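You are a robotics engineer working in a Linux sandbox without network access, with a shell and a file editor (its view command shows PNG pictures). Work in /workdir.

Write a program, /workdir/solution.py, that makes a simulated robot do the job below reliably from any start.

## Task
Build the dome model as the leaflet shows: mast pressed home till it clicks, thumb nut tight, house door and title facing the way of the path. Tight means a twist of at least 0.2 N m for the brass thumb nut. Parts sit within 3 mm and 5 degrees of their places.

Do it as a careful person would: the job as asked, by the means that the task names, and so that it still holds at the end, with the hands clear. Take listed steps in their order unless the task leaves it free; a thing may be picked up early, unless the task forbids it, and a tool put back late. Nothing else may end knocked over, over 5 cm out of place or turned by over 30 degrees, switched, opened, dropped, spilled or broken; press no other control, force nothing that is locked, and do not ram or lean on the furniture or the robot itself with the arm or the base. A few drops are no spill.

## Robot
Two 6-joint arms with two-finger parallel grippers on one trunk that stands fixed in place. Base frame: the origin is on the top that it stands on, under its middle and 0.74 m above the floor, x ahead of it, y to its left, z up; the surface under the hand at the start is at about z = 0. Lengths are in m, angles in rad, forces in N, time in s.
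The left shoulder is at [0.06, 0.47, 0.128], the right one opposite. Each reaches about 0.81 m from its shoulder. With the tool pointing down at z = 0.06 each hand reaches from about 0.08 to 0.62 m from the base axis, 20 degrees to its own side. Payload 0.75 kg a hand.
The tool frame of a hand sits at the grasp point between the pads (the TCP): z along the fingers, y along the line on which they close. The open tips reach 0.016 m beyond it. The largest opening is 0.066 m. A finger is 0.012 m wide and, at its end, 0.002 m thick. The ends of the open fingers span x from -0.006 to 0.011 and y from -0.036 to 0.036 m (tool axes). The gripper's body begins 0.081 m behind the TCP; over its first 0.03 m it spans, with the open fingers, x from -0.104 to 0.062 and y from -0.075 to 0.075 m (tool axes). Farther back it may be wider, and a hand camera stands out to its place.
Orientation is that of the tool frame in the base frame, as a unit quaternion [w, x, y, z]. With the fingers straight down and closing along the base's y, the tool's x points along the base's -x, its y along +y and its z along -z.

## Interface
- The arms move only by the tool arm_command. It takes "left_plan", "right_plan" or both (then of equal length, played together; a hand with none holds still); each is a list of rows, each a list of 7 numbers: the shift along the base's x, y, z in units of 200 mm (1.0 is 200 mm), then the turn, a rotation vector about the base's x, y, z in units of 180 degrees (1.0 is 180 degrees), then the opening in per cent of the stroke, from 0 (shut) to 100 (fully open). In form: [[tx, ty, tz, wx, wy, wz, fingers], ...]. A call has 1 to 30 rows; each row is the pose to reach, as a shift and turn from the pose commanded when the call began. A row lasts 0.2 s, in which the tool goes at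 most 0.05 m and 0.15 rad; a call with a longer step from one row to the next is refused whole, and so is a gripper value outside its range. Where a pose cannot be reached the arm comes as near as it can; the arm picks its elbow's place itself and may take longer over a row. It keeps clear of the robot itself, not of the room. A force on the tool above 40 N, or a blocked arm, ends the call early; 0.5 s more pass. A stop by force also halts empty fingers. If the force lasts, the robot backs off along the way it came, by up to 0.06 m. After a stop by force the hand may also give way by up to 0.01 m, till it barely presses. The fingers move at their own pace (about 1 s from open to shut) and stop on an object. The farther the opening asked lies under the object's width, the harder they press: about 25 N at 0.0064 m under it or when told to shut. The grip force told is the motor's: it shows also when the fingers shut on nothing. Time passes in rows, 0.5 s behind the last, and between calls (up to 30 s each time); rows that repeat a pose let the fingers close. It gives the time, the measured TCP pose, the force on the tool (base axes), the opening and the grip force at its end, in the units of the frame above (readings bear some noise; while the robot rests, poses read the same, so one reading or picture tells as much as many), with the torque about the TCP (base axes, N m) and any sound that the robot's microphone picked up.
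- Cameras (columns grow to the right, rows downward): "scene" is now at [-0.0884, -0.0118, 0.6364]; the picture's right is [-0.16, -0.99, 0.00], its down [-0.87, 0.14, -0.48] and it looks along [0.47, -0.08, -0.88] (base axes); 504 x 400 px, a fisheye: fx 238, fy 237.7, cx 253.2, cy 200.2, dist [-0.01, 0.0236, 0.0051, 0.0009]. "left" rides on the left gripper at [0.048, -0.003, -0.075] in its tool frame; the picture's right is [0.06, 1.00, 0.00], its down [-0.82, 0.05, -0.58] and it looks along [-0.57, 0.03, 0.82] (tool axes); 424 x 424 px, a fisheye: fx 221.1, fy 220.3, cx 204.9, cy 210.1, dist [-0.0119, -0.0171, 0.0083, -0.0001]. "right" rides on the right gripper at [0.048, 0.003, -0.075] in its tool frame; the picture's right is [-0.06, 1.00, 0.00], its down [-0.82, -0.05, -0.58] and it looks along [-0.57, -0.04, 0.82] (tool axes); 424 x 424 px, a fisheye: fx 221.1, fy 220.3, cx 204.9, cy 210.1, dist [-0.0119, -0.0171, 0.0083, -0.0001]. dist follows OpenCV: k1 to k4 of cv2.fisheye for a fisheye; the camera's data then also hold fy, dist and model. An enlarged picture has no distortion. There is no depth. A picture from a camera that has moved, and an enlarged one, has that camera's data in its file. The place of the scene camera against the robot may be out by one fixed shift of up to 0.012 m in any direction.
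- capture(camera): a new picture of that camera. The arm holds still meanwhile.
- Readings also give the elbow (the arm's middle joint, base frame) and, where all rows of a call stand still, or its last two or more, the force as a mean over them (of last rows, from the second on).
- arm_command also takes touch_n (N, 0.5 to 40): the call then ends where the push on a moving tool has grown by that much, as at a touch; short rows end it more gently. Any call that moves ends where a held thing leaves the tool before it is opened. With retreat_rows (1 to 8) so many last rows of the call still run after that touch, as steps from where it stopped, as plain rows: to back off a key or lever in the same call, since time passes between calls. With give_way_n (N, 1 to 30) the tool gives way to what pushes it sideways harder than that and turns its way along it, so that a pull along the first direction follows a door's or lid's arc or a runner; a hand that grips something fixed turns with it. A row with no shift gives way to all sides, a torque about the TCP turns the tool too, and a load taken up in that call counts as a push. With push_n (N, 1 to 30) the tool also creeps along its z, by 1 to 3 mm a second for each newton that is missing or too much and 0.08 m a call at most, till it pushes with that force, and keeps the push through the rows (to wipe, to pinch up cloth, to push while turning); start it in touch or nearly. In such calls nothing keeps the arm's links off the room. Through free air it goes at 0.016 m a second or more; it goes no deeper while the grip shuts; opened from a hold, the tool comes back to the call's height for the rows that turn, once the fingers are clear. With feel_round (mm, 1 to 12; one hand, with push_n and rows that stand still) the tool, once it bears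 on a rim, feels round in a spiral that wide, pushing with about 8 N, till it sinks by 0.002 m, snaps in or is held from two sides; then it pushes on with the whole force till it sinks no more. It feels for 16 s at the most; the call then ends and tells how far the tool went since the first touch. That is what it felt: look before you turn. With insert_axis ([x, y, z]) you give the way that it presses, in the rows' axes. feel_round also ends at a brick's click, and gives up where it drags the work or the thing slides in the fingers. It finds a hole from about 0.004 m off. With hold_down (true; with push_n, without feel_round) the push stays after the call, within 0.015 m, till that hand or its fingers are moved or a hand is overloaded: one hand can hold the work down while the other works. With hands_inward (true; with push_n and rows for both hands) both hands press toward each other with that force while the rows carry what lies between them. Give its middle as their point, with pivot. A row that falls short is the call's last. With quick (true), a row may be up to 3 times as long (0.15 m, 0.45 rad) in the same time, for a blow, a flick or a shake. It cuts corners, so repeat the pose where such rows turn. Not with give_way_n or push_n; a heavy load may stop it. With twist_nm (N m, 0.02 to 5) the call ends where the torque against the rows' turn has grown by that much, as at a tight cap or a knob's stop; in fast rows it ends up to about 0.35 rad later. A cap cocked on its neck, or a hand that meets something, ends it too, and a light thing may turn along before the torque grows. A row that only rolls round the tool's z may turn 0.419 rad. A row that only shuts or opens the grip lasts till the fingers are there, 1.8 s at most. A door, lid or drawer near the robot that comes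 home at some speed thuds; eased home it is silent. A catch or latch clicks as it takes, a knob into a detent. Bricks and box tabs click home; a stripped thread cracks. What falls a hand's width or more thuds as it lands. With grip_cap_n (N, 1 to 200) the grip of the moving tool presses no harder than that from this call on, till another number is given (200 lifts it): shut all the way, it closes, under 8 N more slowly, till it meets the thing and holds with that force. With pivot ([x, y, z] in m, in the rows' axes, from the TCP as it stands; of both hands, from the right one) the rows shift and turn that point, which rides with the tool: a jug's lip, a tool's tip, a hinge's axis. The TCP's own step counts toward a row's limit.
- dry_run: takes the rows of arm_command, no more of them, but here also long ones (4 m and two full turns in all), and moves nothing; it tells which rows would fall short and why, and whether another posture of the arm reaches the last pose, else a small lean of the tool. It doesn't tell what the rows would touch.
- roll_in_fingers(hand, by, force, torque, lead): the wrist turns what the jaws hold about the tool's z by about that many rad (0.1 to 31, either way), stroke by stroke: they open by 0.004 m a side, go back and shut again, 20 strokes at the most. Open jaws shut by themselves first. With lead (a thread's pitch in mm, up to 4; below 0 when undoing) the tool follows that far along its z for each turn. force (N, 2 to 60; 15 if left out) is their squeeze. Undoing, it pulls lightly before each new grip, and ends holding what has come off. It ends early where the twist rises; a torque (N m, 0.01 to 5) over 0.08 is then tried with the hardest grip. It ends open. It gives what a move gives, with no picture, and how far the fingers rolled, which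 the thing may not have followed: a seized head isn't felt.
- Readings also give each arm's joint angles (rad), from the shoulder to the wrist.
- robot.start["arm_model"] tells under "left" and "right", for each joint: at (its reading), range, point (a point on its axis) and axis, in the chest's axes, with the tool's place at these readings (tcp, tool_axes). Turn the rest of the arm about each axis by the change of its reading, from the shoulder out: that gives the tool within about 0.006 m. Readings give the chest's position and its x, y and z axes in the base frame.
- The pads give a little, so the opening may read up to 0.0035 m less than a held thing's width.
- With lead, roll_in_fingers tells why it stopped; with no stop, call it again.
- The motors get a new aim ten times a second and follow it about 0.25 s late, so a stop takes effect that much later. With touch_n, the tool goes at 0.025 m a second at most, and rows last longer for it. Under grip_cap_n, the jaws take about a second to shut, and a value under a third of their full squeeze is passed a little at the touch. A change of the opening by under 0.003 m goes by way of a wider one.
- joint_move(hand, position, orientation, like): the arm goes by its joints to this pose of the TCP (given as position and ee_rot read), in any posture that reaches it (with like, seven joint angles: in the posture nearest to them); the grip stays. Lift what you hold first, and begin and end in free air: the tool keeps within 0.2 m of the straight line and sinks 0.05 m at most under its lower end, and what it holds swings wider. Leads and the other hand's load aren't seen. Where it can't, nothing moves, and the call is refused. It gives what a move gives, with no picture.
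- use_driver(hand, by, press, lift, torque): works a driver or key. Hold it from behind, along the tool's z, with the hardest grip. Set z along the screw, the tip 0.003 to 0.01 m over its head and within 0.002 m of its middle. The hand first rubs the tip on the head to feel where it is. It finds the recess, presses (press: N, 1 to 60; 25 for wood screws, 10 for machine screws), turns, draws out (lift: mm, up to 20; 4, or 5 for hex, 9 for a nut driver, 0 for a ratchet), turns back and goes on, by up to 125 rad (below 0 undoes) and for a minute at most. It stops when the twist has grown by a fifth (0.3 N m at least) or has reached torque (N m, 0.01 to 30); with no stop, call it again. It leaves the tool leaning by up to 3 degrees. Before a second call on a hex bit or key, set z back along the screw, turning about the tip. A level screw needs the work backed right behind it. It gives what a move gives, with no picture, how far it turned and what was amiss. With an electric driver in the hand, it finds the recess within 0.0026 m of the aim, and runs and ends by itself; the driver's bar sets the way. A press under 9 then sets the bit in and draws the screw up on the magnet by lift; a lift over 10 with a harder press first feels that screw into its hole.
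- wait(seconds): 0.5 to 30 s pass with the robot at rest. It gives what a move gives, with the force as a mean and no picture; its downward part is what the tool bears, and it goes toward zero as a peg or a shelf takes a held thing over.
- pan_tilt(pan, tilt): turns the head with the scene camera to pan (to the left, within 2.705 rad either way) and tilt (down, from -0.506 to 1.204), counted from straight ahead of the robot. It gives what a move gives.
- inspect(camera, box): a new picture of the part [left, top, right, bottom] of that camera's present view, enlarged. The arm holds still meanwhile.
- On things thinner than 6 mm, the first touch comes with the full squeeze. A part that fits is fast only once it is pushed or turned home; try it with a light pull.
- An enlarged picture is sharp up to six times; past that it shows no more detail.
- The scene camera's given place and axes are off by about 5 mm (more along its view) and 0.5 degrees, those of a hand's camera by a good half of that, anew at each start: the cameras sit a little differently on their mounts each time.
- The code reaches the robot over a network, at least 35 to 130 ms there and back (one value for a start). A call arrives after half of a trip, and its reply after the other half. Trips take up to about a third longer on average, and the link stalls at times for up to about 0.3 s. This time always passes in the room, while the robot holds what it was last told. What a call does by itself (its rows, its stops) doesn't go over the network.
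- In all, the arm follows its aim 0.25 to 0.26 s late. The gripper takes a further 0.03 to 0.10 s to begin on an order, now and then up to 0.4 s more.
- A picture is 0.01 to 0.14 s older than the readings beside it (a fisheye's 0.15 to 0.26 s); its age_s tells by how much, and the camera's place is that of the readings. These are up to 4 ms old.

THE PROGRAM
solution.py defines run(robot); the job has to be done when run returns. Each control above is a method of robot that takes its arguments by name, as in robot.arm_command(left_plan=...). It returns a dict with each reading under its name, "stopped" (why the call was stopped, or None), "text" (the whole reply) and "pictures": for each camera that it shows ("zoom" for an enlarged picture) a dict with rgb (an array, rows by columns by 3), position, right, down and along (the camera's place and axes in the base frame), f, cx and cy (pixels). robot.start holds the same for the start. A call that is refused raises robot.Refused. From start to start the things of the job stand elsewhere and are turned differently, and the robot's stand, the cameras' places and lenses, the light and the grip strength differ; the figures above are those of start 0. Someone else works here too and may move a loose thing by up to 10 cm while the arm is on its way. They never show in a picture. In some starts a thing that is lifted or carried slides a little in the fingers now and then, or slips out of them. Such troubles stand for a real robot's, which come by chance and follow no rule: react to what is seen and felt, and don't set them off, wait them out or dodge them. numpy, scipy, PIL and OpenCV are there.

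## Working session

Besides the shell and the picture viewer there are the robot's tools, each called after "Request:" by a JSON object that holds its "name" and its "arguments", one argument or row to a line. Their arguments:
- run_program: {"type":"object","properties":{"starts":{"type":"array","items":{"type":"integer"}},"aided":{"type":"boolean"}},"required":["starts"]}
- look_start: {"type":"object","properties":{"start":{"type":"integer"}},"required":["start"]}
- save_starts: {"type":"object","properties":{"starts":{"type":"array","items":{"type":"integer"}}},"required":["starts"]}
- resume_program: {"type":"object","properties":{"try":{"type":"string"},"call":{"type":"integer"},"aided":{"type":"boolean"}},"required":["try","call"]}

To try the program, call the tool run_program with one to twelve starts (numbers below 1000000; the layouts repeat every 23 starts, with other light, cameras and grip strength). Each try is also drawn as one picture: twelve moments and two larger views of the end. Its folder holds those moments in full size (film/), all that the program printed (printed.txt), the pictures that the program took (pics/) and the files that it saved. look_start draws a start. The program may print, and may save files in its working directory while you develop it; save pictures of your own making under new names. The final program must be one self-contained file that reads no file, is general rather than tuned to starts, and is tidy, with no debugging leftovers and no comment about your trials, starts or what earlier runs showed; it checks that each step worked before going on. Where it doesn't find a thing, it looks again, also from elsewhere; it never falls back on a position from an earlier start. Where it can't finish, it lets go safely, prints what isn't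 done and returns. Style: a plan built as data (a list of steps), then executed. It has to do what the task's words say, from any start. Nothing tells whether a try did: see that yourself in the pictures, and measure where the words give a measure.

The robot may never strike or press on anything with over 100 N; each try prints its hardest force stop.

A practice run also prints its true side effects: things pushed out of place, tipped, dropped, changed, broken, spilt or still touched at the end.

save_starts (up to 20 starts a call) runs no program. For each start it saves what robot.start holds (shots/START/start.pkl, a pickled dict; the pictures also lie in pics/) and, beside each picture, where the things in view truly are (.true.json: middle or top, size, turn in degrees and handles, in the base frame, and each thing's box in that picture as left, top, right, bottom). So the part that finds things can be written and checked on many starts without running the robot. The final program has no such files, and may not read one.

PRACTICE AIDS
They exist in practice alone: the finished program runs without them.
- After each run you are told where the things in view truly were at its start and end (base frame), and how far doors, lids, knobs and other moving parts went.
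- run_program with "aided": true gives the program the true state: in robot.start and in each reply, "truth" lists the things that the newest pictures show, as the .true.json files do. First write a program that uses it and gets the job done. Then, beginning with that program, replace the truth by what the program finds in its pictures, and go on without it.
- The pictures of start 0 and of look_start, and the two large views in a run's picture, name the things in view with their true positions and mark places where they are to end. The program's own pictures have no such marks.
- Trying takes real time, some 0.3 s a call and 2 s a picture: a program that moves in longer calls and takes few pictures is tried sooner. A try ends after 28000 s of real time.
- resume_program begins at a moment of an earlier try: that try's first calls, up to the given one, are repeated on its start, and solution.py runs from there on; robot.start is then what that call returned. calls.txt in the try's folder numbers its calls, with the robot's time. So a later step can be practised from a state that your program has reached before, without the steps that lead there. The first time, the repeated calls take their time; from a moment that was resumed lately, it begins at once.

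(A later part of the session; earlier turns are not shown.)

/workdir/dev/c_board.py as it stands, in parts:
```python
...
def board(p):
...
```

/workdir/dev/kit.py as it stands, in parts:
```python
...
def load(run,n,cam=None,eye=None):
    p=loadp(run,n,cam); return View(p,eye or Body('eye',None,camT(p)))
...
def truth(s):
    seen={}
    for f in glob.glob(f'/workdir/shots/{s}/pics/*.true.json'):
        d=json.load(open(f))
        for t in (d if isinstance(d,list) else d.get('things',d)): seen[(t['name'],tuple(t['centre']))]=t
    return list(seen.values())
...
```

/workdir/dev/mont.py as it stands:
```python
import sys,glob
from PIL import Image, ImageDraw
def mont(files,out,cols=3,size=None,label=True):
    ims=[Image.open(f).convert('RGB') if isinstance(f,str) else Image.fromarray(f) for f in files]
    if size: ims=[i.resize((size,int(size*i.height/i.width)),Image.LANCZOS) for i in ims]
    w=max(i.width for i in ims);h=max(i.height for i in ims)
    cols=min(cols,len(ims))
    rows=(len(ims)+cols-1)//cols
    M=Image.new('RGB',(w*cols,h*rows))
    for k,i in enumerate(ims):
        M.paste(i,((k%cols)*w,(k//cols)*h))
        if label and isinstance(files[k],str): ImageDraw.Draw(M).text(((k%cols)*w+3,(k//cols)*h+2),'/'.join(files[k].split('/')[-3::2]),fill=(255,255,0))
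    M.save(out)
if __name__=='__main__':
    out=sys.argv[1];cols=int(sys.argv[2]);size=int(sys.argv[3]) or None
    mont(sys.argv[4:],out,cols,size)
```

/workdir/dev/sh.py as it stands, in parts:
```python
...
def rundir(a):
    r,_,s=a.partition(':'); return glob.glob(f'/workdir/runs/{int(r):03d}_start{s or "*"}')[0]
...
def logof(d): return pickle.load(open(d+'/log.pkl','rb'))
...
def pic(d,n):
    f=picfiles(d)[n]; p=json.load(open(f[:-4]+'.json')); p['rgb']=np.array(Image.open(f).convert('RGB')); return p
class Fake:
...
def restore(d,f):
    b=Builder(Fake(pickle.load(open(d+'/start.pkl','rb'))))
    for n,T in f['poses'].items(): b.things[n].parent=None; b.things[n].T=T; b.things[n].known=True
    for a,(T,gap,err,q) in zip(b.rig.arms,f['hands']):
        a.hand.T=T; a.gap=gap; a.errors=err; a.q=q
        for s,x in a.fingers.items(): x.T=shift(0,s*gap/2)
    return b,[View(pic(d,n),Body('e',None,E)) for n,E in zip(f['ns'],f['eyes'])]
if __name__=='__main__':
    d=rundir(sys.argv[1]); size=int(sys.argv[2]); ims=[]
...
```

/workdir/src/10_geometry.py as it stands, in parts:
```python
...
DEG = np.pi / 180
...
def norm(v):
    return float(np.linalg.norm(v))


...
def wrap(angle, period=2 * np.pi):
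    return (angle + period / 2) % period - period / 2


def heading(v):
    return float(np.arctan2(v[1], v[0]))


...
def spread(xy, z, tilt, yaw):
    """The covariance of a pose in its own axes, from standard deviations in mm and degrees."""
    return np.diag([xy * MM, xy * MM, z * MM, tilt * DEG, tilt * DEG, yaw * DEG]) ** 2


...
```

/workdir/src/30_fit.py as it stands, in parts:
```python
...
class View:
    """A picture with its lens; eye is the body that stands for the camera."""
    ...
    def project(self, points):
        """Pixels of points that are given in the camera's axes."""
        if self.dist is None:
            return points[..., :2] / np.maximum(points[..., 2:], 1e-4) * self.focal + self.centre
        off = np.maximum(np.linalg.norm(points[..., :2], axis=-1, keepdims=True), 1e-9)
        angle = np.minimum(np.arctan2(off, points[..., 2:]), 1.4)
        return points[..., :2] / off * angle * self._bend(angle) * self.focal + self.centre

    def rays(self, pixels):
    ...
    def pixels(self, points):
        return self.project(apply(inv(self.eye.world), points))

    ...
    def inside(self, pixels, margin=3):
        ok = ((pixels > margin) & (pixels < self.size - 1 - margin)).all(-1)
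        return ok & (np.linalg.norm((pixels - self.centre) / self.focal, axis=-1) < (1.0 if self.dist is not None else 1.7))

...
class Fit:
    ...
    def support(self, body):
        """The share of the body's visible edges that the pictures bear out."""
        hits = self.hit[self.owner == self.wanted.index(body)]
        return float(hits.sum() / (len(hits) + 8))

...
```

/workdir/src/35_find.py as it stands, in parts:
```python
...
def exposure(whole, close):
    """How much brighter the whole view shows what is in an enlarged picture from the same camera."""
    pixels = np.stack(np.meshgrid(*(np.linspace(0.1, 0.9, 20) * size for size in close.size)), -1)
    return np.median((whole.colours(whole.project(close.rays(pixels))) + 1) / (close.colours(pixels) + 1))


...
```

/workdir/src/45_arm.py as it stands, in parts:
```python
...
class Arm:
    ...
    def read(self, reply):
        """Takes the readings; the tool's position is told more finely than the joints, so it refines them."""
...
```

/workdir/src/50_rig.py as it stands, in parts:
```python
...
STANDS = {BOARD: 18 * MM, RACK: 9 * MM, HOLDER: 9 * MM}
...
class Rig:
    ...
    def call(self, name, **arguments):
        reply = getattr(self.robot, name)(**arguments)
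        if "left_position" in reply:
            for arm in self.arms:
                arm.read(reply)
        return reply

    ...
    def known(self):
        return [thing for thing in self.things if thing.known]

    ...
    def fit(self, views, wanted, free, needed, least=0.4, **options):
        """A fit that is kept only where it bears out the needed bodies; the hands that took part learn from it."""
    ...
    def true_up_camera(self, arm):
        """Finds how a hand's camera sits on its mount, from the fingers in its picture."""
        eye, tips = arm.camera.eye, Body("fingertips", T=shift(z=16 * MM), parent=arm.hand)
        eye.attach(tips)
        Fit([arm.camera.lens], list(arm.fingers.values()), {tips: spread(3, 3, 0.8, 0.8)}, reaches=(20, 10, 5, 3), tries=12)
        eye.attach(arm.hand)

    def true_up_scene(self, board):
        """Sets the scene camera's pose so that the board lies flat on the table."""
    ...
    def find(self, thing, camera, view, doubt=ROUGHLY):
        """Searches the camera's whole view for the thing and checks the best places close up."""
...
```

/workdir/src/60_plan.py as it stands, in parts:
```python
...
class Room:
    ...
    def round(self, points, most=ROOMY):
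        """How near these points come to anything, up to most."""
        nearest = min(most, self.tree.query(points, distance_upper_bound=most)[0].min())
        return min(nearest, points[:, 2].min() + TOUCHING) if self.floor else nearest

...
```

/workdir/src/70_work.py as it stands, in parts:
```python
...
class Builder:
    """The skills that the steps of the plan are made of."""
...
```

Request:
{"name": "run_program", "arguments": {
  "starts": [0,1,3,5,8,11,14,15,16,17,19,22],
  "aided": true
}}

```text
start 0: the program ran to its end; ended at 10 s after 17 calls; force stops 0; side effects: none; picture: runs/016_start0/film.png
truly, at the start (base frame, m): site board middle [0.285, -0.021, 0.018], turned -173.0 degrees; plywood rib middle [0.159, 0.22, 0.074], turned -92.0 degrees; plywood rib middle [0.193, 0.219, 0.074], turned -92.0 degrees; plywood rib middle [0.227, 0.218, 0.074], turned -92.0 degrees; plywood rib middle [0.261, 0.217, 0.074], turned -92.0 degrees; plywood rib middle [0.295, 0.216, 0.074], turned -92.0 degrees; plywood rib middle [0.329, 0.214, 0.074], turned -92.0 degrees; plywood rib middle [0.363, 0.213, 0.074], turned -92.0 degrees; plywood rib middle [0.397, 0.212, 0.074], turned -92.0 degrees; green model tree middle [0.232, 0.434, 0.038], turned 17.0 degrees; green model tree middle [0.061, 0.242, 0.038], turned 51.0 degrees; red model tree middle [0.486, 0.427, 0.038], turned 133.0 degrees; title plate middle [0.2, 0.335, 0.026], turned -90.0 degrees; model house middle [0.263, -0.48, 0.023], turned -171.0 degrees; crown hub middle [0.112, -0.226, 0.009], turned 94.0 degrees; clamp disc middle [0.215, -0.22, 0.004], turned -76.0 degrees
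truly, at the end (base frame, m): site board middle [0.285, -0.021, 0.018], turned -173.0 degrees; plywood rib middle [0.159, 0.22, 0.074], turned -92.0 degrees; plywood rib middle [0.193, 0.219, 0.074], turned -92.0 degrees; plywood rib middle [0.227, 0.218, 0.074], turned -92.0 degrees; plywood rib middle [0.261, 0.217, 0.074], turned -92.0 degrees; plywood rib middle [0.295, 0.216, 0.074], turned -92.0 degrees; plywood rib middle [0.329, 0.214, 0.074], turned -92.0 degrees; plywood rib middle [0.363, 0.213, 0.074], turned -92.0 degrees; plywood rib middle [0.397, 0.212, 0.074], turned -92.0 degrees; green model tree middle [0.232, 0.434, 0.038], turned 17.0 degrees; green model tree middle [0.061, 0.242, 0.038], turned 51.0 degrees; red model tree middle [0.486, 0.427, 0.038], turned 133.0 degrees; title plate middle [0.2, 0.335, 0.026], turned -90.0 degrees; model house middle [0.263, -0.48, 0.023], turned -171.0 degrees; crown hub middle [0.112, -0.226, 0.009], turned 94.0 degrees; clamp disc middle [0.215, -0.22, 0.004], turned -76.0 degrees

start 1: the program ran to its end; ended at 11 s after 17 calls; force stops 0; side effects: none; picture: runs/016_start1/film.png
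truly, at the start (base frame, m): site board middle [0.235, -0.112, 0.018], turned -177.0 degrees; plywood rib middle [0.187, 0.218, 0.074], turned -81.0 degrees; plywood rib middle [0.221, 0.223, 0.074], turned -81.0 degrees; plywood rib middle [0.254, 0.229, 0.074], turned -81.0 degrees; plywood rib middle [0.288, 0.234, 0.074], turned -81.0 degrees; plywood rib middle [0.321, 0.24, 0.074], turned -81.0 degrees; plywood rib middle [0.355, 0.245, 0.074], turned -81.0 degrees; plywood rib middle [0.388, 0.251, 0.074], turned -81.0 degrees; plywood rib middle [0.422, 0.256, 0.074], turned -81.0 degrees; green model tree middle [0.507, 0.382, 0.038], turned -148.0 degrees; green model tree middle [0.395, 0.454, 0.038], turned -3.0 degrees; red model tree middle [0.486, 0.448, 0.038], turned 53.0 degrees; title plate middle [0.185, 0.382, 0.026], turned -94.0 degrees; model house middle [0.439, -0.19, 0.023], turned 98.0 degrees; crown hub middle [0.225, -0.356, 0.009], turned 162.0 degrees; clamp disc middle [0.225, -0.439, 0.004], turned 10.0 degrees
truly, at the end (base frame, m): site board middle [0.235, -0.112, 0.018], turned -177.0 degrees; plywood rib middle [0.187, 0.218, 0.074], turned -81.0 degrees; plywood rib middle [0.221, 0.223, 0.074], turned -81.0 degrees; plywood rib middle [0.254, 0.229, 0.074], turned -81.0 degrees; plywood rib middle [0.288, 0.234, 0.074], turned -81.0 degrees; plywood rib middle [0.321, 0.24, 0.074], turned -81.0 degrees; plywood rib middle [0.355, 0.245, 0.074], turned -81.0 degrees; plywood rib middle [0.388, 0.251, 0.074], turned -81.0 degrees; plywood rib middle [0.422, 0.256, 0.074], turned -81.0 degrees; green model tree middle [0.507, 0.382, 0.038], turned -148.0 degrees; green model tree middle [0.395, 0.454, 0.038], turned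 -3.0 degrees; red model tree middle [0.486, 0.448, 0.038], turned 53.0 degrees; title plate middle [0.185, 0.382, 0.026], turned -94.0 degrees; model house middle [0.439, -0.19, 0.023], turned 98.0 degrees; crown hub middle [0.225, -0.356, 0.009], turned 162.0 degrees; clamp disc middle [0.225, -0.439, 0.004], turned 10.0 degrees

start 3: the program ran to its end; ended at 10 s after 17 calls; force stops 0; side effects: none; picture: runs/016_start3/film.png
truly, at the start (base frame, m): site board middle [0.234, 0.013, 0.018], turned -95.0 degrees; plywood rib middle [0.249, 0.257, 0.074], turned -91.0 degrees; plywood rib middle [0.283, 0.256, 0.074], turned -91.0 degrees; plywood rib middle [0.317, 0.255, 0.074], turned -91.0 degrees; plywood rib middle [0.351, 0.255, 0.074], turned -91.0 degrees; plywood rib middle [0.385, 0.254, 0.074], turned -91.0 degrees; plywood rib middle [0.419, 0.253, 0.074], turned -91.0 degrees; plywood rib middle [0.453, 0.252, 0.074], turned -91.0 degrees; plywood rib middle [0.487, 0.251, 0.074], turned -91.0 degrees; green model tree middle [0.414, 0.449, 0.038], turned -179.0 degrees; green model tree middle [0.547, 0.354, 0.038], turned -110.0 degrees; red model tree middle [0.36, 0.359, 0.047], turned 179.0 degrees; title plate middle [0.239, 0.372, 0.026], turned -89.0 degrees; model house middle [0.235, -0.401, 0.023], turned -167.0 degrees; crown hub middle [0.235, -0.491, 0.009], turned -17.0 degrees; clamp disc middle [0.082, -0.203, 0.004], turned 158.0 degrees
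truly, at the end (base frame, m): site board middle [0.234, 0.013, 0.018], turned -95.0 degrees; plywood rib middle [0.249, 0.257, 0.074], turned -91.0 degrees; plywood rib middle [0.283, 0.256, 0.074], turned -91.0 degrees; plywood rib middle [0.317, 0.255, 0.074], turned -91.0 degrees; plywood rib middle [0.351, 0.255, 0.074], turned -91.0 degrees; plywood rib middle [0.385, 0.254, 0.074], turned -91.0 degrees; plywood rib middle [0.419, 0.253, 0.074], turned -91.0 degrees; plywood rib middle [0.453, 0.252, 0.074], turned -91.0 degrees; plywood rib middle [0.487, 0.251, 0.074], turned -91.0 degrees; green model tree middle [0.414, 0.449, 0.038], turned -179.0 degrees; green model tree middle [0.547, 0.354, 0.038], turned -110.0 degrees; red model tree middle [0.36, 0.359, 0.047], turned 179.0 degrees; title plate middle [0.239, 0.372, 0.026], turned -89.0 degrees; model house middle [0.235, -0.401, 0.023], turned -167.0 degrees; crown hub middle [0.235, -0.491, 0.009], turned -17.0 degrees; clamp disc middle [0.082, -0.203, 0.004], turned 158.0 degrees

start 5: the program ran to its end; ended at 11 s after 17 calls; force stops 0; side effects: none; picture: runs/016_start5/film.png
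truly, at the start (base frame, m): site board middle [0.321, 0.022, 0.018], turned -1.0 degrees; plywood rib middle [0.249, 0.251, 0.074], turned -85.0 degrees; plywood rib middle [0.283, 0.255, 0.074], turned -85.0 degrees; plywood rib middle [0.317, 0.258, 0.074], turned -85.0 degrees; plywood rib middle [0.351, 0.261, 0.074], turned -85.0 degrees; plywood rib middle [0.385, 0.264, 0.074], turned -85.0 degrees; plywood rib middle [0.418, 0.267, 0.074], turned -85.0 degrees; plywood rib middle [0.452, 0.27, 0.074], turned -85.0 degrees; plywood rib middle [0.486, 0.274, 0.074], turned -85.0 degrees; green model tree middle [0.553, 0.329, 0.038], turned -159.0 degrees; green model tree middle [0.155, 0.278, 0.038], turned -154.0 degrees; red model tree middle [0.412, 0.445, 0.038], turned 147.0 degrees; title plate middle [0.25, 0.385, 0.026], turned -90.0 degrees; model house middle [0.1, -0.139, 0.023], turned -67.0 degrees; crown hub middle [0.162, -0.307, 0.009], turned 18.0 degrees; clamp disc middle [0.273, -0.166, 0.004], turned 179.0 degrees
truly, at the end (base frame, m): site board middle [0.321, 0.022, 0.018], turned -1.0 degrees; plywood rib middle [0.249, 0.251, 0.074], turned -85.0 degrees; plywood rib middle [0.283, 0.255, 0.074], turned -85.0 degrees; plywood rib middle [0.317, 0.258, 0.074], turned -85.0 degrees; plywood rib middle [0.351, 0.261, 0.074], turned -85.0 degrees; plywood rib middle [0.385, 0.264, 0.074], turned -85.0 degrees; plywood rib middle [0.418, 0.267, 0.074], turned -85.0 degrees; plywood rib middle [0.452, 0.27, 0.074], turned -85.0 degrees; plywood rib middle [0.486, 0.274, 0.074], turned -85.0 degrees; green model tree middle [0.553, 0.329, 0.038], turned -159.0 degrees; green model tree middle [0.155, 0.278, 0.038], turned -154.0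 degrees; red model tree middle [0.412, 0.445, 0.038], turned 147.0 degrees; title plate middle [0.25, 0.385, 0.026], turned -90.0 degrees; model house middle [0.1, -0.139, 0.023], turned -67.0 degrees; crown hub middle [0.162, -0.307, 0.009], turned 18.0 degrees; clamp disc middle [0.273, -0.166, 0.004], turned 179.0 degrees

start 8: the program ran to its end; ended at 6 s after 16 calls; force stops 0; side effects: none; picture: runs/016_start8/film.png
truly, at the start (base frame, m): site board middle [0.234, 0.056, 0.018], turned -96.0 degrees; plywood rib middle [0.188, 0.297, 0.074], turned -87.0 degrees; plywood rib middle [0.222, 0.298, 0.074], turned -87.0 degrees; plywood rib middle [0.256, 0.3, 0.074], turned -87.0 degrees; plywood rib middle [0.29, 0.301, 0.074], turned -87.0 degrees; plywood rib middle [0.323, 0.303, 0.074], turned -87.0 degrees; plywood rib middle [0.358, 0.304, 0.074], turned -87.0 degrees; plywood rib middle [0.392, 0.306, 0.074], turned -87.0 degrees; plywood rib middle [0.426, 0.307, 0.074], turned -87.0 degrees; green model tree middle [0.323, 0.298, 0.047], turned 90.0 degrees; green model tree middle [0.388, 0.518, 0.038], turned 67.0 degrees; red model tree middle [0.356, 0.46, 0.047], turned 110.0 degrees; title plate middle [0.2, 0.435, 0.026], turned -90.0 degrees; model house middle [0.444, 0.033, 0.023], turned 118.0 degrees; crown hub middle [0.129, -0.17, 0.009], turned -165.0 degrees; clamp disc middle [0.142, -0.261, 0.004], turned -34.0 degrees
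truly, at the end (base frame, m): site board middle [0.234, 0.056, 0.018], turned -96.0 degrees; plywood rib middle [0.188, 0.297, 0.074], turned -87.0 degrees; plywood rib middle [0.222, 0.298, 0.074], turned -87.0 degrees; plywood rib middle [0.256, 0.3, 0.074], turned -87.0 degrees; plywood rib middle [0.29, 0.301, 0.074], turned -87.0 degrees; plywood rib middle [0.323, 0.303, 0.074], turned -87.0 degrees; plywood rib middle [0.358, 0.304, 0.074], turned -87.0 degrees; plywood rib middle [0.392, 0.306, 0.074], turned -87.0 degrees; plywood rib middle [0.426, 0.307, 0.074], turned -87.0 degrees; green model tree middle [0.323, 0.298, 0.047], turned 90.0 degrees; green model tree middle [0.388, 0.518, 0.038], turned 67.0 degrees; red model tree middle [0.356, 0.46, 0.047], turned 110.0 degrees; title plate middle [0.2, 0.435, 0.026], turned -90.0 degrees; model house middle [0.444, 0.033, 0.023], turned 118.0 degrees; crown hub middle [0.129, -0.17, 0.009], turned -165.0 degrees; clamp disc middle [0.142, -0.261, 0.004], turned -34.0 degrees

start 11: the program ran to its end; ended at 10 s after 17 calls; force stops 0; side effects: none; picture: runs/016_start11/film.png
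truly, at the start (base frame, m): site board middle [0.32, -0.076, 0.018], turned 176.0 degrees; plywood rib middle [0.245, 0.163, 0.074], turned -80.0 degrees; plywood rib middle [0.278, 0.169, 0.074], turned -80.0 degrees; plywood rib middle [0.312, 0.175, 0.074], turned -80.0 degrees; plywood rib middle [0.345, 0.181, 0.074], turned -80.0 degrees; plywood rib middle [0.379, 0.187, 0.074], turned -80.0 degrees; plywood rib middle [0.412, 0.193, 0.074], turned -80.0 degrees; plywood rib middle [0.445, 0.199, 0.074], turned -80.0 degrees; plywood rib middle [0.479, 0.205, 0.074], turned -80.0 degrees; green model tree middle [0.209, 0.342, 0.038], turned 44.0 degrees; green model tree middle [0.301, 0.421, 0.038], turned 85.0 degrees; red model tree middle [0.531, 0.398, 0.038], turned 46.0 degrees; title plate middle [0.297, 0.317, 0.026], turned -89.0 degrees; model house middle [0.299, -0.344, 0.023], turned -92.0 degrees; crown hub middle [0.335, -0.533, 0.009], turned 45.0 degrees; clamp disc middle [0.258, -0.421, 0.004], turned -107.0 degrees
truly, at the end (base frame, m): site board middle [0.32, -0.076, 0.018], turned 176.0 degrees; plywood rib middle [0.245, 0.163, 0.074], turned -80.0 degrees; plywood rib middle [0.278, 0.169, 0.074], turned -80.0 degrees; plywood rib middle [0.312, 0.175, 0.074], turned -80.0 degrees; plywood rib middle [0.345, 0.181, 0.074], turned -80.0 degrees; plywood rib middle [0.379, 0.187, 0.074], turned -80.0 degrees; plywood rib middle [0.412, 0.193, 0.074], turned -80.0 degrees; plywood rib middle [0.445, 0.199, 0.074], turned -80.0 degrees; plywood rib middle [0.479, 0.205, 0.074], turned -80.0 degrees; green model tree middle [0.209, 0.342, 0.038], turned 44.0 degrees; green model tree middle [0.301, 0.421, 0.038], turned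 85.0 degrees; red model tree middle [0.531, 0.398, 0.038], turned 46.0 degrees; title plate middle [0.297, 0.317, 0.026], turned -89.0 degrees; model house middle [0.299, -0.344, 0.023], turned -92.0 degrees; crown hub middle [0.335, -0.533, 0.009], turned 45.0 degrees; clamp disc middle [0.258, -0.421, 0.004], turned -107.0 degrees

start 14: the program ran to its end; ended at 11 s after 17 calls; force stops 0; side effects: none; picture: runs/016_start14/film.png
truly, at the start (base frame, m): site board middle [0.258, 0.006, 0.018], turned -169.0 degrees; plywood rib middle [0.277, 0.256, 0.074], turned -91.0 degrees; plywood rib middle [0.311, 0.255, 0.074], turned -91.0 degrees; plywood rib middle [0.345, 0.254, 0.074], turned -91.0 degrees; plywood rib middle [0.379, 0.254, 0.074], turned -91.0 degrees; plywood rib middle [0.413, 0.253, 0.074], turned -91.0 degrees; plywood rib middle [0.447, 0.253, 0.074], turned -91.0 degrees; plywood rib middle [0.481, 0.252, 0.074], turned -91.0 degrees; plywood rib middle [0.515, 0.252, 0.074], turned -91.0 degrees; green model tree middle [0.315, 0.456, 0.038], turned 107.0 degrees; green model tree middle [0.393, 0.39, 0.047], turned -38.0 degrees; red model tree middle [0.561, 0.437, 0.038], turned 70.0 degrees; title plate middle [0.194, 0.364, 0.026], turned -88.0 degrees; model house middle [0.252, -0.435, 0.023], turned 70.0 degrees; crown hub middle [0.098, -0.2, 0.009], turned -180.0 degrees; clamp disc middle [0.206, -0.27, 0.004], turned 123.0 degrees
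truly, at the end (base frame, m): site board middle [0.258, 0.006, 0.018], turned -169.0 degrees; plywood rib middle [0.277, 0.256, 0.074], turned -91.0 degrees; plywood rib middle [0.311, 0.255, 0.074], turned -91.0 degrees; plywood rib middle [0.345, 0.254, 0.074], turned -91.0 degrees; plywood rib middle [0.379, 0.254, 0.074], turned -91.0 degrees; plywood rib middle [0.413, 0.253, 0.074], turned -91.0 degrees; plywood rib middle [0.447, 0.253, 0.074], turned -91.0 degrees; plywood rib middle [0.481, 0.252, 0.074], turned -91.0 degrees; plywood rib middle [0.515, 0.252, 0.074], turned -91.0 degrees; green model tree middle [0.315, 0.456, 0.038], turned 107.0 degrees; green model tree middle [0.393, 0.39, 0.047], turned -38.0 degrees; red model tree middle [0.561, 0.437, 0.038], turned 70.0 degrees; title plate middle [0.194, 0.364, 0.026], turned -88.0 degrees; model house middle [0.252, -0.435, 0.023], turned 70.0 degrees; crown hub middle [0.098, -0.2, 0.009], turned -180.0 degrees; clamp disc middle [0.206, -0.27, 0.004], turned 123.0 degrees

start 15: the program ran to its end; ended at 11 s after 17 calls; force stops 0; side effects: none; picture: runs/016_start15/film.png
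truly, at the start (base frame, m): site board middle [0.239, 0.015, 0.018], turned -93.0 degrees; plywood rib middle [0.177, 0.259, 0.074], turned -92.0 degrees; plywood rib middle [0.211, 0.258, 0.074], turned -92.0 degrees; plywood rib middle [0.245, 0.257, 0.074], turned -92.0 degrees; plywood rib middle [0.279, 0.256, 0.074], turned -92.0 degrees; plywood rib middle [0.313, 0.254, 0.074], turned -92.0 degrees; plywood rib middle [0.347, 0.253, 0.074], turned -92.0 degrees; plywood rib middle [0.381, 0.252, 0.074], turned -92.0 degrees; plywood rib middle [0.414, 0.251, 0.074], turned -92.0 degrees; green model tree middle [0.443, 0.372, 0.047], turned 49.0 degrees; green model tree middle [0.454, 0.04, 0.038], turned 54.0 degrees; red model tree middle [0.245, 0.521, 0.038], turned -70.0 degrees; title plate middle [0.267, 0.387, 0.026], turned -86.0 degrees; model house middle [0.337, -0.425, 0.023], turned 37.0 degrees; crown hub middle [0.239, -0.357, 0.009], turned -8.0 degrees; clamp disc middle [0.213, -0.23, 0.004], turned 7.0 degrees
truly, at the end (base frame, m): site board middle [0.239, 0.015, 0.018], turned -93.0 degrees; plywood rib middle [0.177, 0.259, 0.074], turned -92.0 degrees; plywood rib middle [0.211, 0.258, 0.074], turned -92.0 degrees; plywood rib middle [0.245, 0.257, 0.074], turned -92.0 degrees; plywood rib middle [0.279, 0.256, 0.074], turned -92.0 degrees; plywood rib middle [0.313, 0.254, 0.074], turned -92.0 degrees; plywood rib middle [0.347, 0.253, 0.074], turned -92.0 degrees; plywood rib middle [0.381, 0.252, 0.074], turned -92.0 degrees; plywood rib middle [0.414, 0.251, 0.074], turned -92.0 degrees; green model tree middle [0.443, 0.372, 0.047], turned 49.0 degrees; green model tree middle [0.454, 0.04, 0.038], turned 54.0 degrees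; red model tree middle [0.245, 0.521, 0.038], turned -70.0 degrees; title plate middle [0.267, 0.387, 0.026], turned -86.0 degrees; model house middle [0.337, -0.425, 0.023], turned 37.0 degrees; crown hub middle [0.239, -0.357, 0.009], turned -8.0 degrees; clamp disc middle [0.213, -0.23, 0.004], turned 7.0 degrees

start 16: the program ran to its end; ended at 10 s after 17 calls; force stops 0; side effects: none; picture: runs/016_start16/film.png
truly, at the start (base frame, m): site board middle [0.33, 0.009, 0.018], turned -87.0 degrees; plywood rib middle [0.235, 0.26, 0.074], turned -93.0 degrees; plywood rib middle [0.269, 0.258, 0.074], turned -93.0 degrees; plywood rib middle [0.303, 0.256, 0.074], turned -93.0 degrees; plywood rib middle [0.337, 0.254, 0.074], turned -93.0 degrees; plywood rib middle [0.371, 0.252, 0.074], turned -93.0 degrees; plywood rib middle [0.405, 0.251, 0.074], turned -93.0 degrees; plywood rib middle [0.439, 0.249, 0.074], turned -93.0 degrees; plywood rib middle [0.473, 0.247, 0.074], turned -93.0 degrees; green model tree middle [0.203, 0.19, 0.017], turned -162.0 degrees; red model tree middle [0.305, 0.493, 0.038], turned 129.0 degrees; title plate middle [0.269, 0.371, 0.026], turned -90.0 degrees; model house middle [0.112, -0.338, 0.023], turned 103.0 degrees; crown hub middle [0.362, -0.436, 0.009], turned -105.0 degrees; clamp disc middle [0.246, -0.211, 0.004], turned 126.0 degrees; teal hoop middle [0.406, -0.263, 0.005], turned -83.0 degrees
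truly, at the end (base frame, m): site board middle [0.33, 0.009, 0.018], turned -87.0 degrees; plywood rib middle [0.235, 0.26, 0.074], turned -93.0 degrees; plywood rib middle [0.269, 0.258, 0.074], turned -93.0 degrees; plywood rib middle [0.303, 0.256, 0.074], turned -93.0 degrees; plywood rib middle [0.337, 0.254, 0.074], turned -93.0 degrees; plywood rib middle [0.371, 0.252, 0.074], turned -93.0 degrees; plywood rib middle [0.405, 0.251, 0.074], turned -93.0 degrees; plywood rib middle [0.439, 0.249, 0.074], turned -93.0 degrees; plywood rib middle [0.473, 0.247, 0.074], turned -93.0 degrees; green model tree middle [0.545, 0.461, 0.038], turned 176.0 degrees; green model tree middle [0.203, 0.19, 0.017], turned -162.0 degrees; red model tree middle [0.305, 0.493, 0.038], turned 129.0 degrees; title plate middle [0.269, 0.371, 0.026], turned -90.0 degrees; model house middle [0.112, -0.338, 0.023], turned 103.0 degrees; crown hub middle [0.362, -0.436, 0.009], turned -105.0 degrees; clamp disc middle [0.246, -0.211, 0.004], turned 126.0 degrees

start 17: the program ran to its end; ended at 10 s after 17 calls; force stops 0; side effects: none; picture: runs/016_start17/film.png
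truly, at the start (base frame, m): site board middle [0.262, 0.024, 0.018], turned -3.0 degrees; plywood rib middle [0.227, 0.273, 0.074], turned -90.0 degrees; plywood rib middle [0.261, 0.273, 0.074], turned -90.0 degrees; plywood rib middle [0.295, 0.273, 0.074], turned -90.0 degrees; plywood rib middle [0.329, 0.273, 0.074], turned -90.0 degrees; plywood rib middle [0.363, 0.273, 0.074], turned -90.0 degrees; plywood rib middle [0.397, 0.272, 0.074], turned -90.0 degrees; plywood rib middle [0.431, 0.272, 0.074], turned -90.0 degrees; plywood rib middle [0.465, 0.272, 0.074], turned -90.0 degrees; green model tree middle [0.338, 0.48, 0.038], turned 94.0 degrees; green model tree middle [0.56, 0.313, 0.038], turned -44.0 degrees; red model tree middle [0.462, 0.156, 0.038], turned -113.0 degrees; title plate middle [0.237, 0.426, 0.026], turned -89.0 degrees; model house middle [0.348, -0.348, 0.023], turned -158.0 degrees; crown hub middle [0.477, -0.126, 0.009], turned 85.0 degrees; clamp disc middle [0.11, -0.257, 0.004], turned -48.0 degrees
truly, at the end (base frame, m): site board middle [0.262, 0.024, 0.018], turned -3.0 degrees; plywood rib middle [0.227, 0.273, 0.074], turned -90.0 degrees; plywood rib middle [0.261, 0.273, 0.074], turned -90.0 degrees; plywood rib middle [0.295, 0.273, 0.074], turned -90.0 degrees; plywood rib middle [0.329, 0.273, 0.074], turned -90.0 degrees; plywood rib middle [0.363, 0.273, 0.074], turned -90.0 degrees; plywood rib middle [0.397, 0.272, 0.074], turned -90.0 degrees; plywood rib middle [0.431, 0.272, 0.074], turned -90.0 degrees; plywood rib middle [0.465, 0.272, 0.074], turned -90.0 degrees; green model tree middle [0.338, 0.48, 0.038], turned 94.0 degrees; green model tree middle [0.56, 0.313, 0.038], turned -44.0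 degrees; red model tree middle [0.462, 0.156, 0.038], turned -113.0 degrees; title plate middle [0.237, 0.426, 0.026], turned -89.0 degrees; model house middle [0.348, -0.348, 0.023], turned -158.0 degrees; crown hub middle [0.477, -0.126, 0.009], turned 85.0 degrees; clamp disc middle [0.11, -0.257, 0.004], turned -48.0 degrees

start 19: the program ran to its end; ended at 10 s after 17 calls; force stops 0; side effects: none; picture: runs/016_start19/film.png
truly, at the start (base frame, m): site board middle [0.354, 0.045, 0.018], turned -180.0 degrees; plywood rib middle [0.254, 0.257, 0.074], turned -90.0 degrees; plywood rib middle [0.288, 0.257, 0.074], turned -90.0 degrees; plywood rib middle [0.322, 0.257, 0.074], turned -90.0 degrees; plywood rib middle [0.356, 0.257, 0.074], turned -90.0 degrees; plywood rib middle [0.39, 0.257, 0.074], turned -90.0 degrees; plywood rib middle [0.424, 0.256, 0.074], turned -90.0 degrees; plywood rib middle [0.458, 0.256, 0.074], turned -90.0 degrees; plywood rib middle [0.492, 0.256, 0.074], turned -90.0 degrees; green model tree middle [0.317, 0.501, 0.038], turned 111.0 degrees; green model tree middle [0.523, 0.464, 0.038], turned 156.0 degrees; red model tree middle [0.467, 0.359, 0.047], turned 143.0 degrees; title plate middle [0.274, 0.378, 0.026], turned -87.0 degrees; model house middle [0.273, -0.149, 0.023], turned 177.0 degrees; crown hub middle [0.161, -0.267, 0.009], turned -70.0 degrees; clamp disc middle [0.226, -0.41, 0.004], turned -149.0 degrees
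truly, at the end (base frame, m): site board middle [0.354, 0.045, 0.018], turned -180.0 degrees; plywood rib middle [0.254, 0.257, 0.074], turned -90.0 degrees; plywood rib middle [0.288, 0.257, 0.074], turned -90.0 degrees; plywood rib middle [0.322, 0.257, 0.074], turned -90.0 degrees; plywood rib middle [0.356, 0.257, 0.074], turned -90.0 degrees; plywood rib middle [0.39, 0.257, 0.074], turned -90.0 degrees; plywood rib middle [0.424, 0.256, 0.074], turned -90.0 degrees; plywood rib middle [0.458, 0.256, 0.074], turned -90.0 degrees; plywood rib middle [0.492, 0.256, 0.074], turned -90.0 degrees; green model tree middle [0.317, 0.501, 0.038], turned 111.0 degrees; green model tree middle [0.523, 0.464, 0.038], turned 156.0 degrees; red model tree middle [0.467, 0.359, 0.047], turned 143.0 degrees; title plate middle [0.274, 0.378, 0.026], turned -87.0 degrees; model house middle [0.273, -0.149, 0.023], turned 177.0 degrees; crown hub middle [0.161, -0.267, 0.009], turned -70.0 degrees; clamp disc middle [0.226, -0.41, 0.004], turned -149.0 degrees

start 22: the program ran to its end; ended at 10 s after 17 calls; force stops 0; side effects: none; picture: runs/016_start22/film.png
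truly, at the start (base frame, m): site board middle [0.243, -0.041, 0.018], turned -93.0 degrees; plywood rib middle [0.112, 0.219, 0.074], turned -89.0 degrees; plywood rib middle [0.146, 0.22, 0.074], turned -89.0 degrees; plywood rib middle [0.18, 0.22, 0.074], turned -89.0 degrees; plywood rib middle [0.214, 0.22, 0.074], turned -89.0 degrees; plywood rib middle [0.248, 0.221, 0.074], turned -89.0 degrees; plywood rib middle [0.282, 0.221, 0.074], turned -89.0 degrees; plywood rib middle [0.316, 0.221, 0.074], turned -89.0 degrees; plywood rib middle [0.35, 0.221, 0.074], turned -89.0 degrees; green model tree middle [0.432, 0.247, 0.038], turned 60.0 degrees; green model tree middle [0.396, 0.531, 0.029], turned 123.0 degrees; red model tree middle [0.252, 0.428, 0.038], turned 60.0 degrees; title plate middle [0.15, 0.335, 0.026], turned -90.0 degrees; model house middle [0.027, -0.121, 0.023], turned -60.0 degrees; crown hub middle [0.215, -0.546, 0.009], turned -26.0 degrees; clamp disc middle [0.085, -0.255, 0.004], turned -168.0 degrees
truly, at the end (base frame, m): site board middle [0.243, -0.041, 0.018], turned -93.0 degrees; plywood rib middle [0.112, 0.219, 0.074], turned -89.0 degrees; plywood rib middle [0.146, 0.22, 0.074], turned -89.0 degrees; plywood rib middle [0.18, 0.22, 0.074], turned -89.0 degrees; plywood rib middle [0.214, 0.22, 0.074], turned -89.0 degrees; plywood rib middle [0.248, 0.221, 0.074], turned -89.0 degrees; plywood rib middle [0.282, 0.221, 0.074], turned -89.0 degrees; plywood rib middle [0.316, 0.221, 0.074], turned -89.0 degrees; plywood rib middle [0.35, 0.221, 0.074], turned -89.0 degrees; green model tree middle [0.432, 0.247, 0.038], turned 60.0 degrees; green model tree middle [0.396, 0.531, 0.029], turned 123.0 degrees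; red model tree middle [0.252, 0.428, 0.038], turned 60.0 degrees; title plate middle [0.15, 0.335, 0.026], turned -90.0 degrees; model house middle [0.027, -0.121, 0.023], turned -60.0 degrees; crown hub middle [0.215, -0.546, 0.009], turned -26.0 degrees; clamp disc middle [0.085, -0.255, 0.004], turned -168.0 degrees
```

```bash
cd /workdir; cat > dev/t7.py <<'E'
from sh import *
import kit
def setup(s):
    d=rundir(f'16:{s}'); L=logof(d)[0]; st=pickle.load(open(d+'/start.pkl','rb')); b=Builder(Fake(st)); rig=b.rig
    pics=[(x[2],pic(d,x[0])) for x in L if x[1] in('capture','inspect')]
    for x in L:
        if 'left_position' in x[3]:
            for a in rig.arms: a.read(x[3])
    whole=View(pics[0][1],rig.camera.eye); tiles=[View(p,rig.camera.eye) for k,p in pics[1:13]]; gains=[exposure(whole,t) for t in tiles]
    def up(points):
        px=whole.pixels(points); m=(px.min(0)+px.max(0))/2
        if not whole.inside(m,10): return None
        half=np.clip(np.ptp(px,axis=0).max()/2,42,130); m=np.clip(m,half,whole.size-half)
        r=whole.rays(m+half*np.array([(-1,-1),(1,-1),(1,1),(-1,1),(0,1),(0,-1),(1,0),(-1,0)])); fl=r[:,:2]/np.maximum(r[:,2:],.3); f=504/np.ptp(fl,axis=0).max(); c=-fl.min(0)*f
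        v=View(dict(rgb=np.zeros((504,504,3),np.uint8),f=f,cx=c[0],cy=c[1]),whole.eye); rays=v.rays(np.stack(np.meshgrid(np.arange(504.),np.arange(504.)),-1))
        im=cv2.remap(whole.rgb,whole.project(rays).astype(np.float32),None,cv2.INTER_CUBIC).astype(float)
        for t,g in sorted(zip(tiles,gains),key=lambda t:-norm(t[0].pixels(points).mean(0)-t[0].size/2)):
            q=t.project(rays); ok=t.inside(q,2)
            if ok.any(): im[ok]=(cv2.remap(t.rgb,q.astype(np.float32),None,cv2.INTER_CUBIC)*g)[ok]
        return View(dict(rgb=np.clip(im,0,255).astype(np.uint8),f=f,cx=c[0],cy=c[1]),whole.eye)
    rig.camera.close_up=up
    return b,whole,[View(p,a.camera.eye) for (k,p),a in zip(pics[13:],rig.arms)]
if __name__=='__main__':
  for s in map(int,sys.argv[1:]):
    log=[]; kit.trace=lambda *a:log.append(a); kit.trace_fit=lambda rig,fit,*a:log.append([round(fit.support(x),2) for x in fit.wanted])
    b,v,hands=setup(s); rig=b.rig; t0=time.time()
    rig.find(b.board,rig.camera,v,spread(15,15,1,6)); rig.true_up_scene(b.board); T=truth(s); tb=[t for t in T if t['name']=='site board'][0]
    off=b.board.at-tb['centre']; out=f'{s} yaw {wrap(heading(b.board.T[:,0])/DEG-tb["yaw"],360):.0f}'
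    for th in rig.things[1:]:
        if th.parent is None:
            n=len(log); ok=rig.find(th,rig.camera,v); x=b.things['title'] if th is b.holder else b.things['rib 4'] if th is b.rack else th
            d=min(norm(x.middle-off-t['centre']) for t in T)*1000
            best=max(log[-1][5:]) if len(log)>n else ''
            if not ok or len(log)-n>1 or (d>12 and th.name not in('leaflet','ring','nut')): out+=f' | {th.name} {"ok" if ok else "NO"} n{len(log)-n} d{d:.0f} {best}'
    stands=[t for t in rig.known() if t.kind in STANDS]
    for a,h in zip(rig.arms,hands):
        rig.true_up_camera(a); rig.fit([h],stands,{},[b.board],reaches=(44,16,6,3),tries=40); out+=f' {log[-1]}'
    print(out,f'{time.time()-t0:.0f}s',flush=True)
E
cat > dev/p7.sh <<'E'
cd /workdir/dev; (python t7.py 0 1 3 5 8 11 > /tmp/a.txt 2>&1 & python t7.py 14 15 16 17 19 22 > /tmp/b.txt 2>&1; wait); cat /tmp/a.txt /tmp/b.txt
E
bash dev/p7.sh
```

```text
0 yaw -0 | leaflet NO n3 d279 0.48/0.50 | holder NO n4 d228 0.28/0.49 [0.9, 0.89] [0.92, 0.83] 29s
1 yaw -0 | leaflet NO n4 d819 0.02/0.39 | holder NO n4 d215 0.33/0.48 [0.92, 0.92] [0.91, 0.79] 28s
3 yaw -0 | leaflet NO n2 d229 0.22/0.20 | holder NO n4 d93 0.31/0.33 | disc NO n4 d203 0.42/0.50 | red tree ok n1 d13 0.75/0.54 [0.87, 0.65] [0.93, 0.7] 28s
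5 yaw -0 | rack ok n3 d3 0.95/0.28 | holder NO n4 d97 0.24/0.42 | disc ok n1 d296 0.72/0.73 | nut ok n3 d73 0.83/0.26 | green tree 2 NO n4 d429 0.26/0.13 [0.91, 0.91] [0.91, 0.8] 34s
8 yaw -1 | leaflet ok n3 d190 0.92/0.33 | rack ok n3 d3 0.93/0.35 | holder NO n4 d89 0.27/0.36 | red tree ok n1 d12 0.70/0.62 | green tree 2 NO n4 d304 0.15/0.14 [0.88, 0.92] [0.93, 0.83] 28s
11 yaw -0 | leaflet NO n3 d423 0.28/0.37 | holder NO n4 d34 0.07/0.21 [0.89, 0.9] [0.93, 0.83] 30s
14 yaw -0 | leaflet ok n2 d284 0.91/0.45 | rack ok n2 d2 0.68/0.28 | holder NO n4 d140 0.45/0.36 | disc ok n1 d374 0.64/0.67 | green tree 1 ok n1 d13 0.77/0.54 [0.92, 0.7] [0.93, 0.69] 28s
15 yaw 0 | leaflet ok n2 d176 0.91/0.32 | rack ok n2 d3 0.94/0.38 | holder NO n4 d90 0.26/0.35 | disc ok n1 d236 0.76/0.63 [0.9, 0.91] [0.89, 0.76] 28s
16 yaw 0 | rack NO n3 d244 0.24/0.28 | holder NO n4 d102 0.35/0.25 | disc ok n1 d195 0.67/0.63 | green tree 2 ok n1 d227 0.80/0.52 [0.84] [0.93] 30s
17 yaw -1 | rack NO n3 d7 0.57/0.30 | holder NO n4 d52 0.31/0.21 | disc ok n1 d116 0.65/0.63 | green tree 2 NO n4 d3 0.57/0.09 [0.88] [0.9] 33s
19 yaw -0 | leaflet NO n4 d448 0.33/0.40 | rack ok n2 d3 0.68/0.28 | holder NO n4 d185 0.32/0.39 | nut ok n3 d85 0.68/0.31 | red tree ok n1 d13 0.70/0.52 [0.9, 0.69] [0.91, 0.65] 30s
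22 yaw 0 | leaflet ok n4 d311 0.62/0.26 | holder NO n4 d18 0.22/0.24 | disc NO n4 d230 0.53/0.49 | green tree 2 ok n1 d17 0.65/0.64 [0.89, 0.87] [0.91, 0.8] 32s
```

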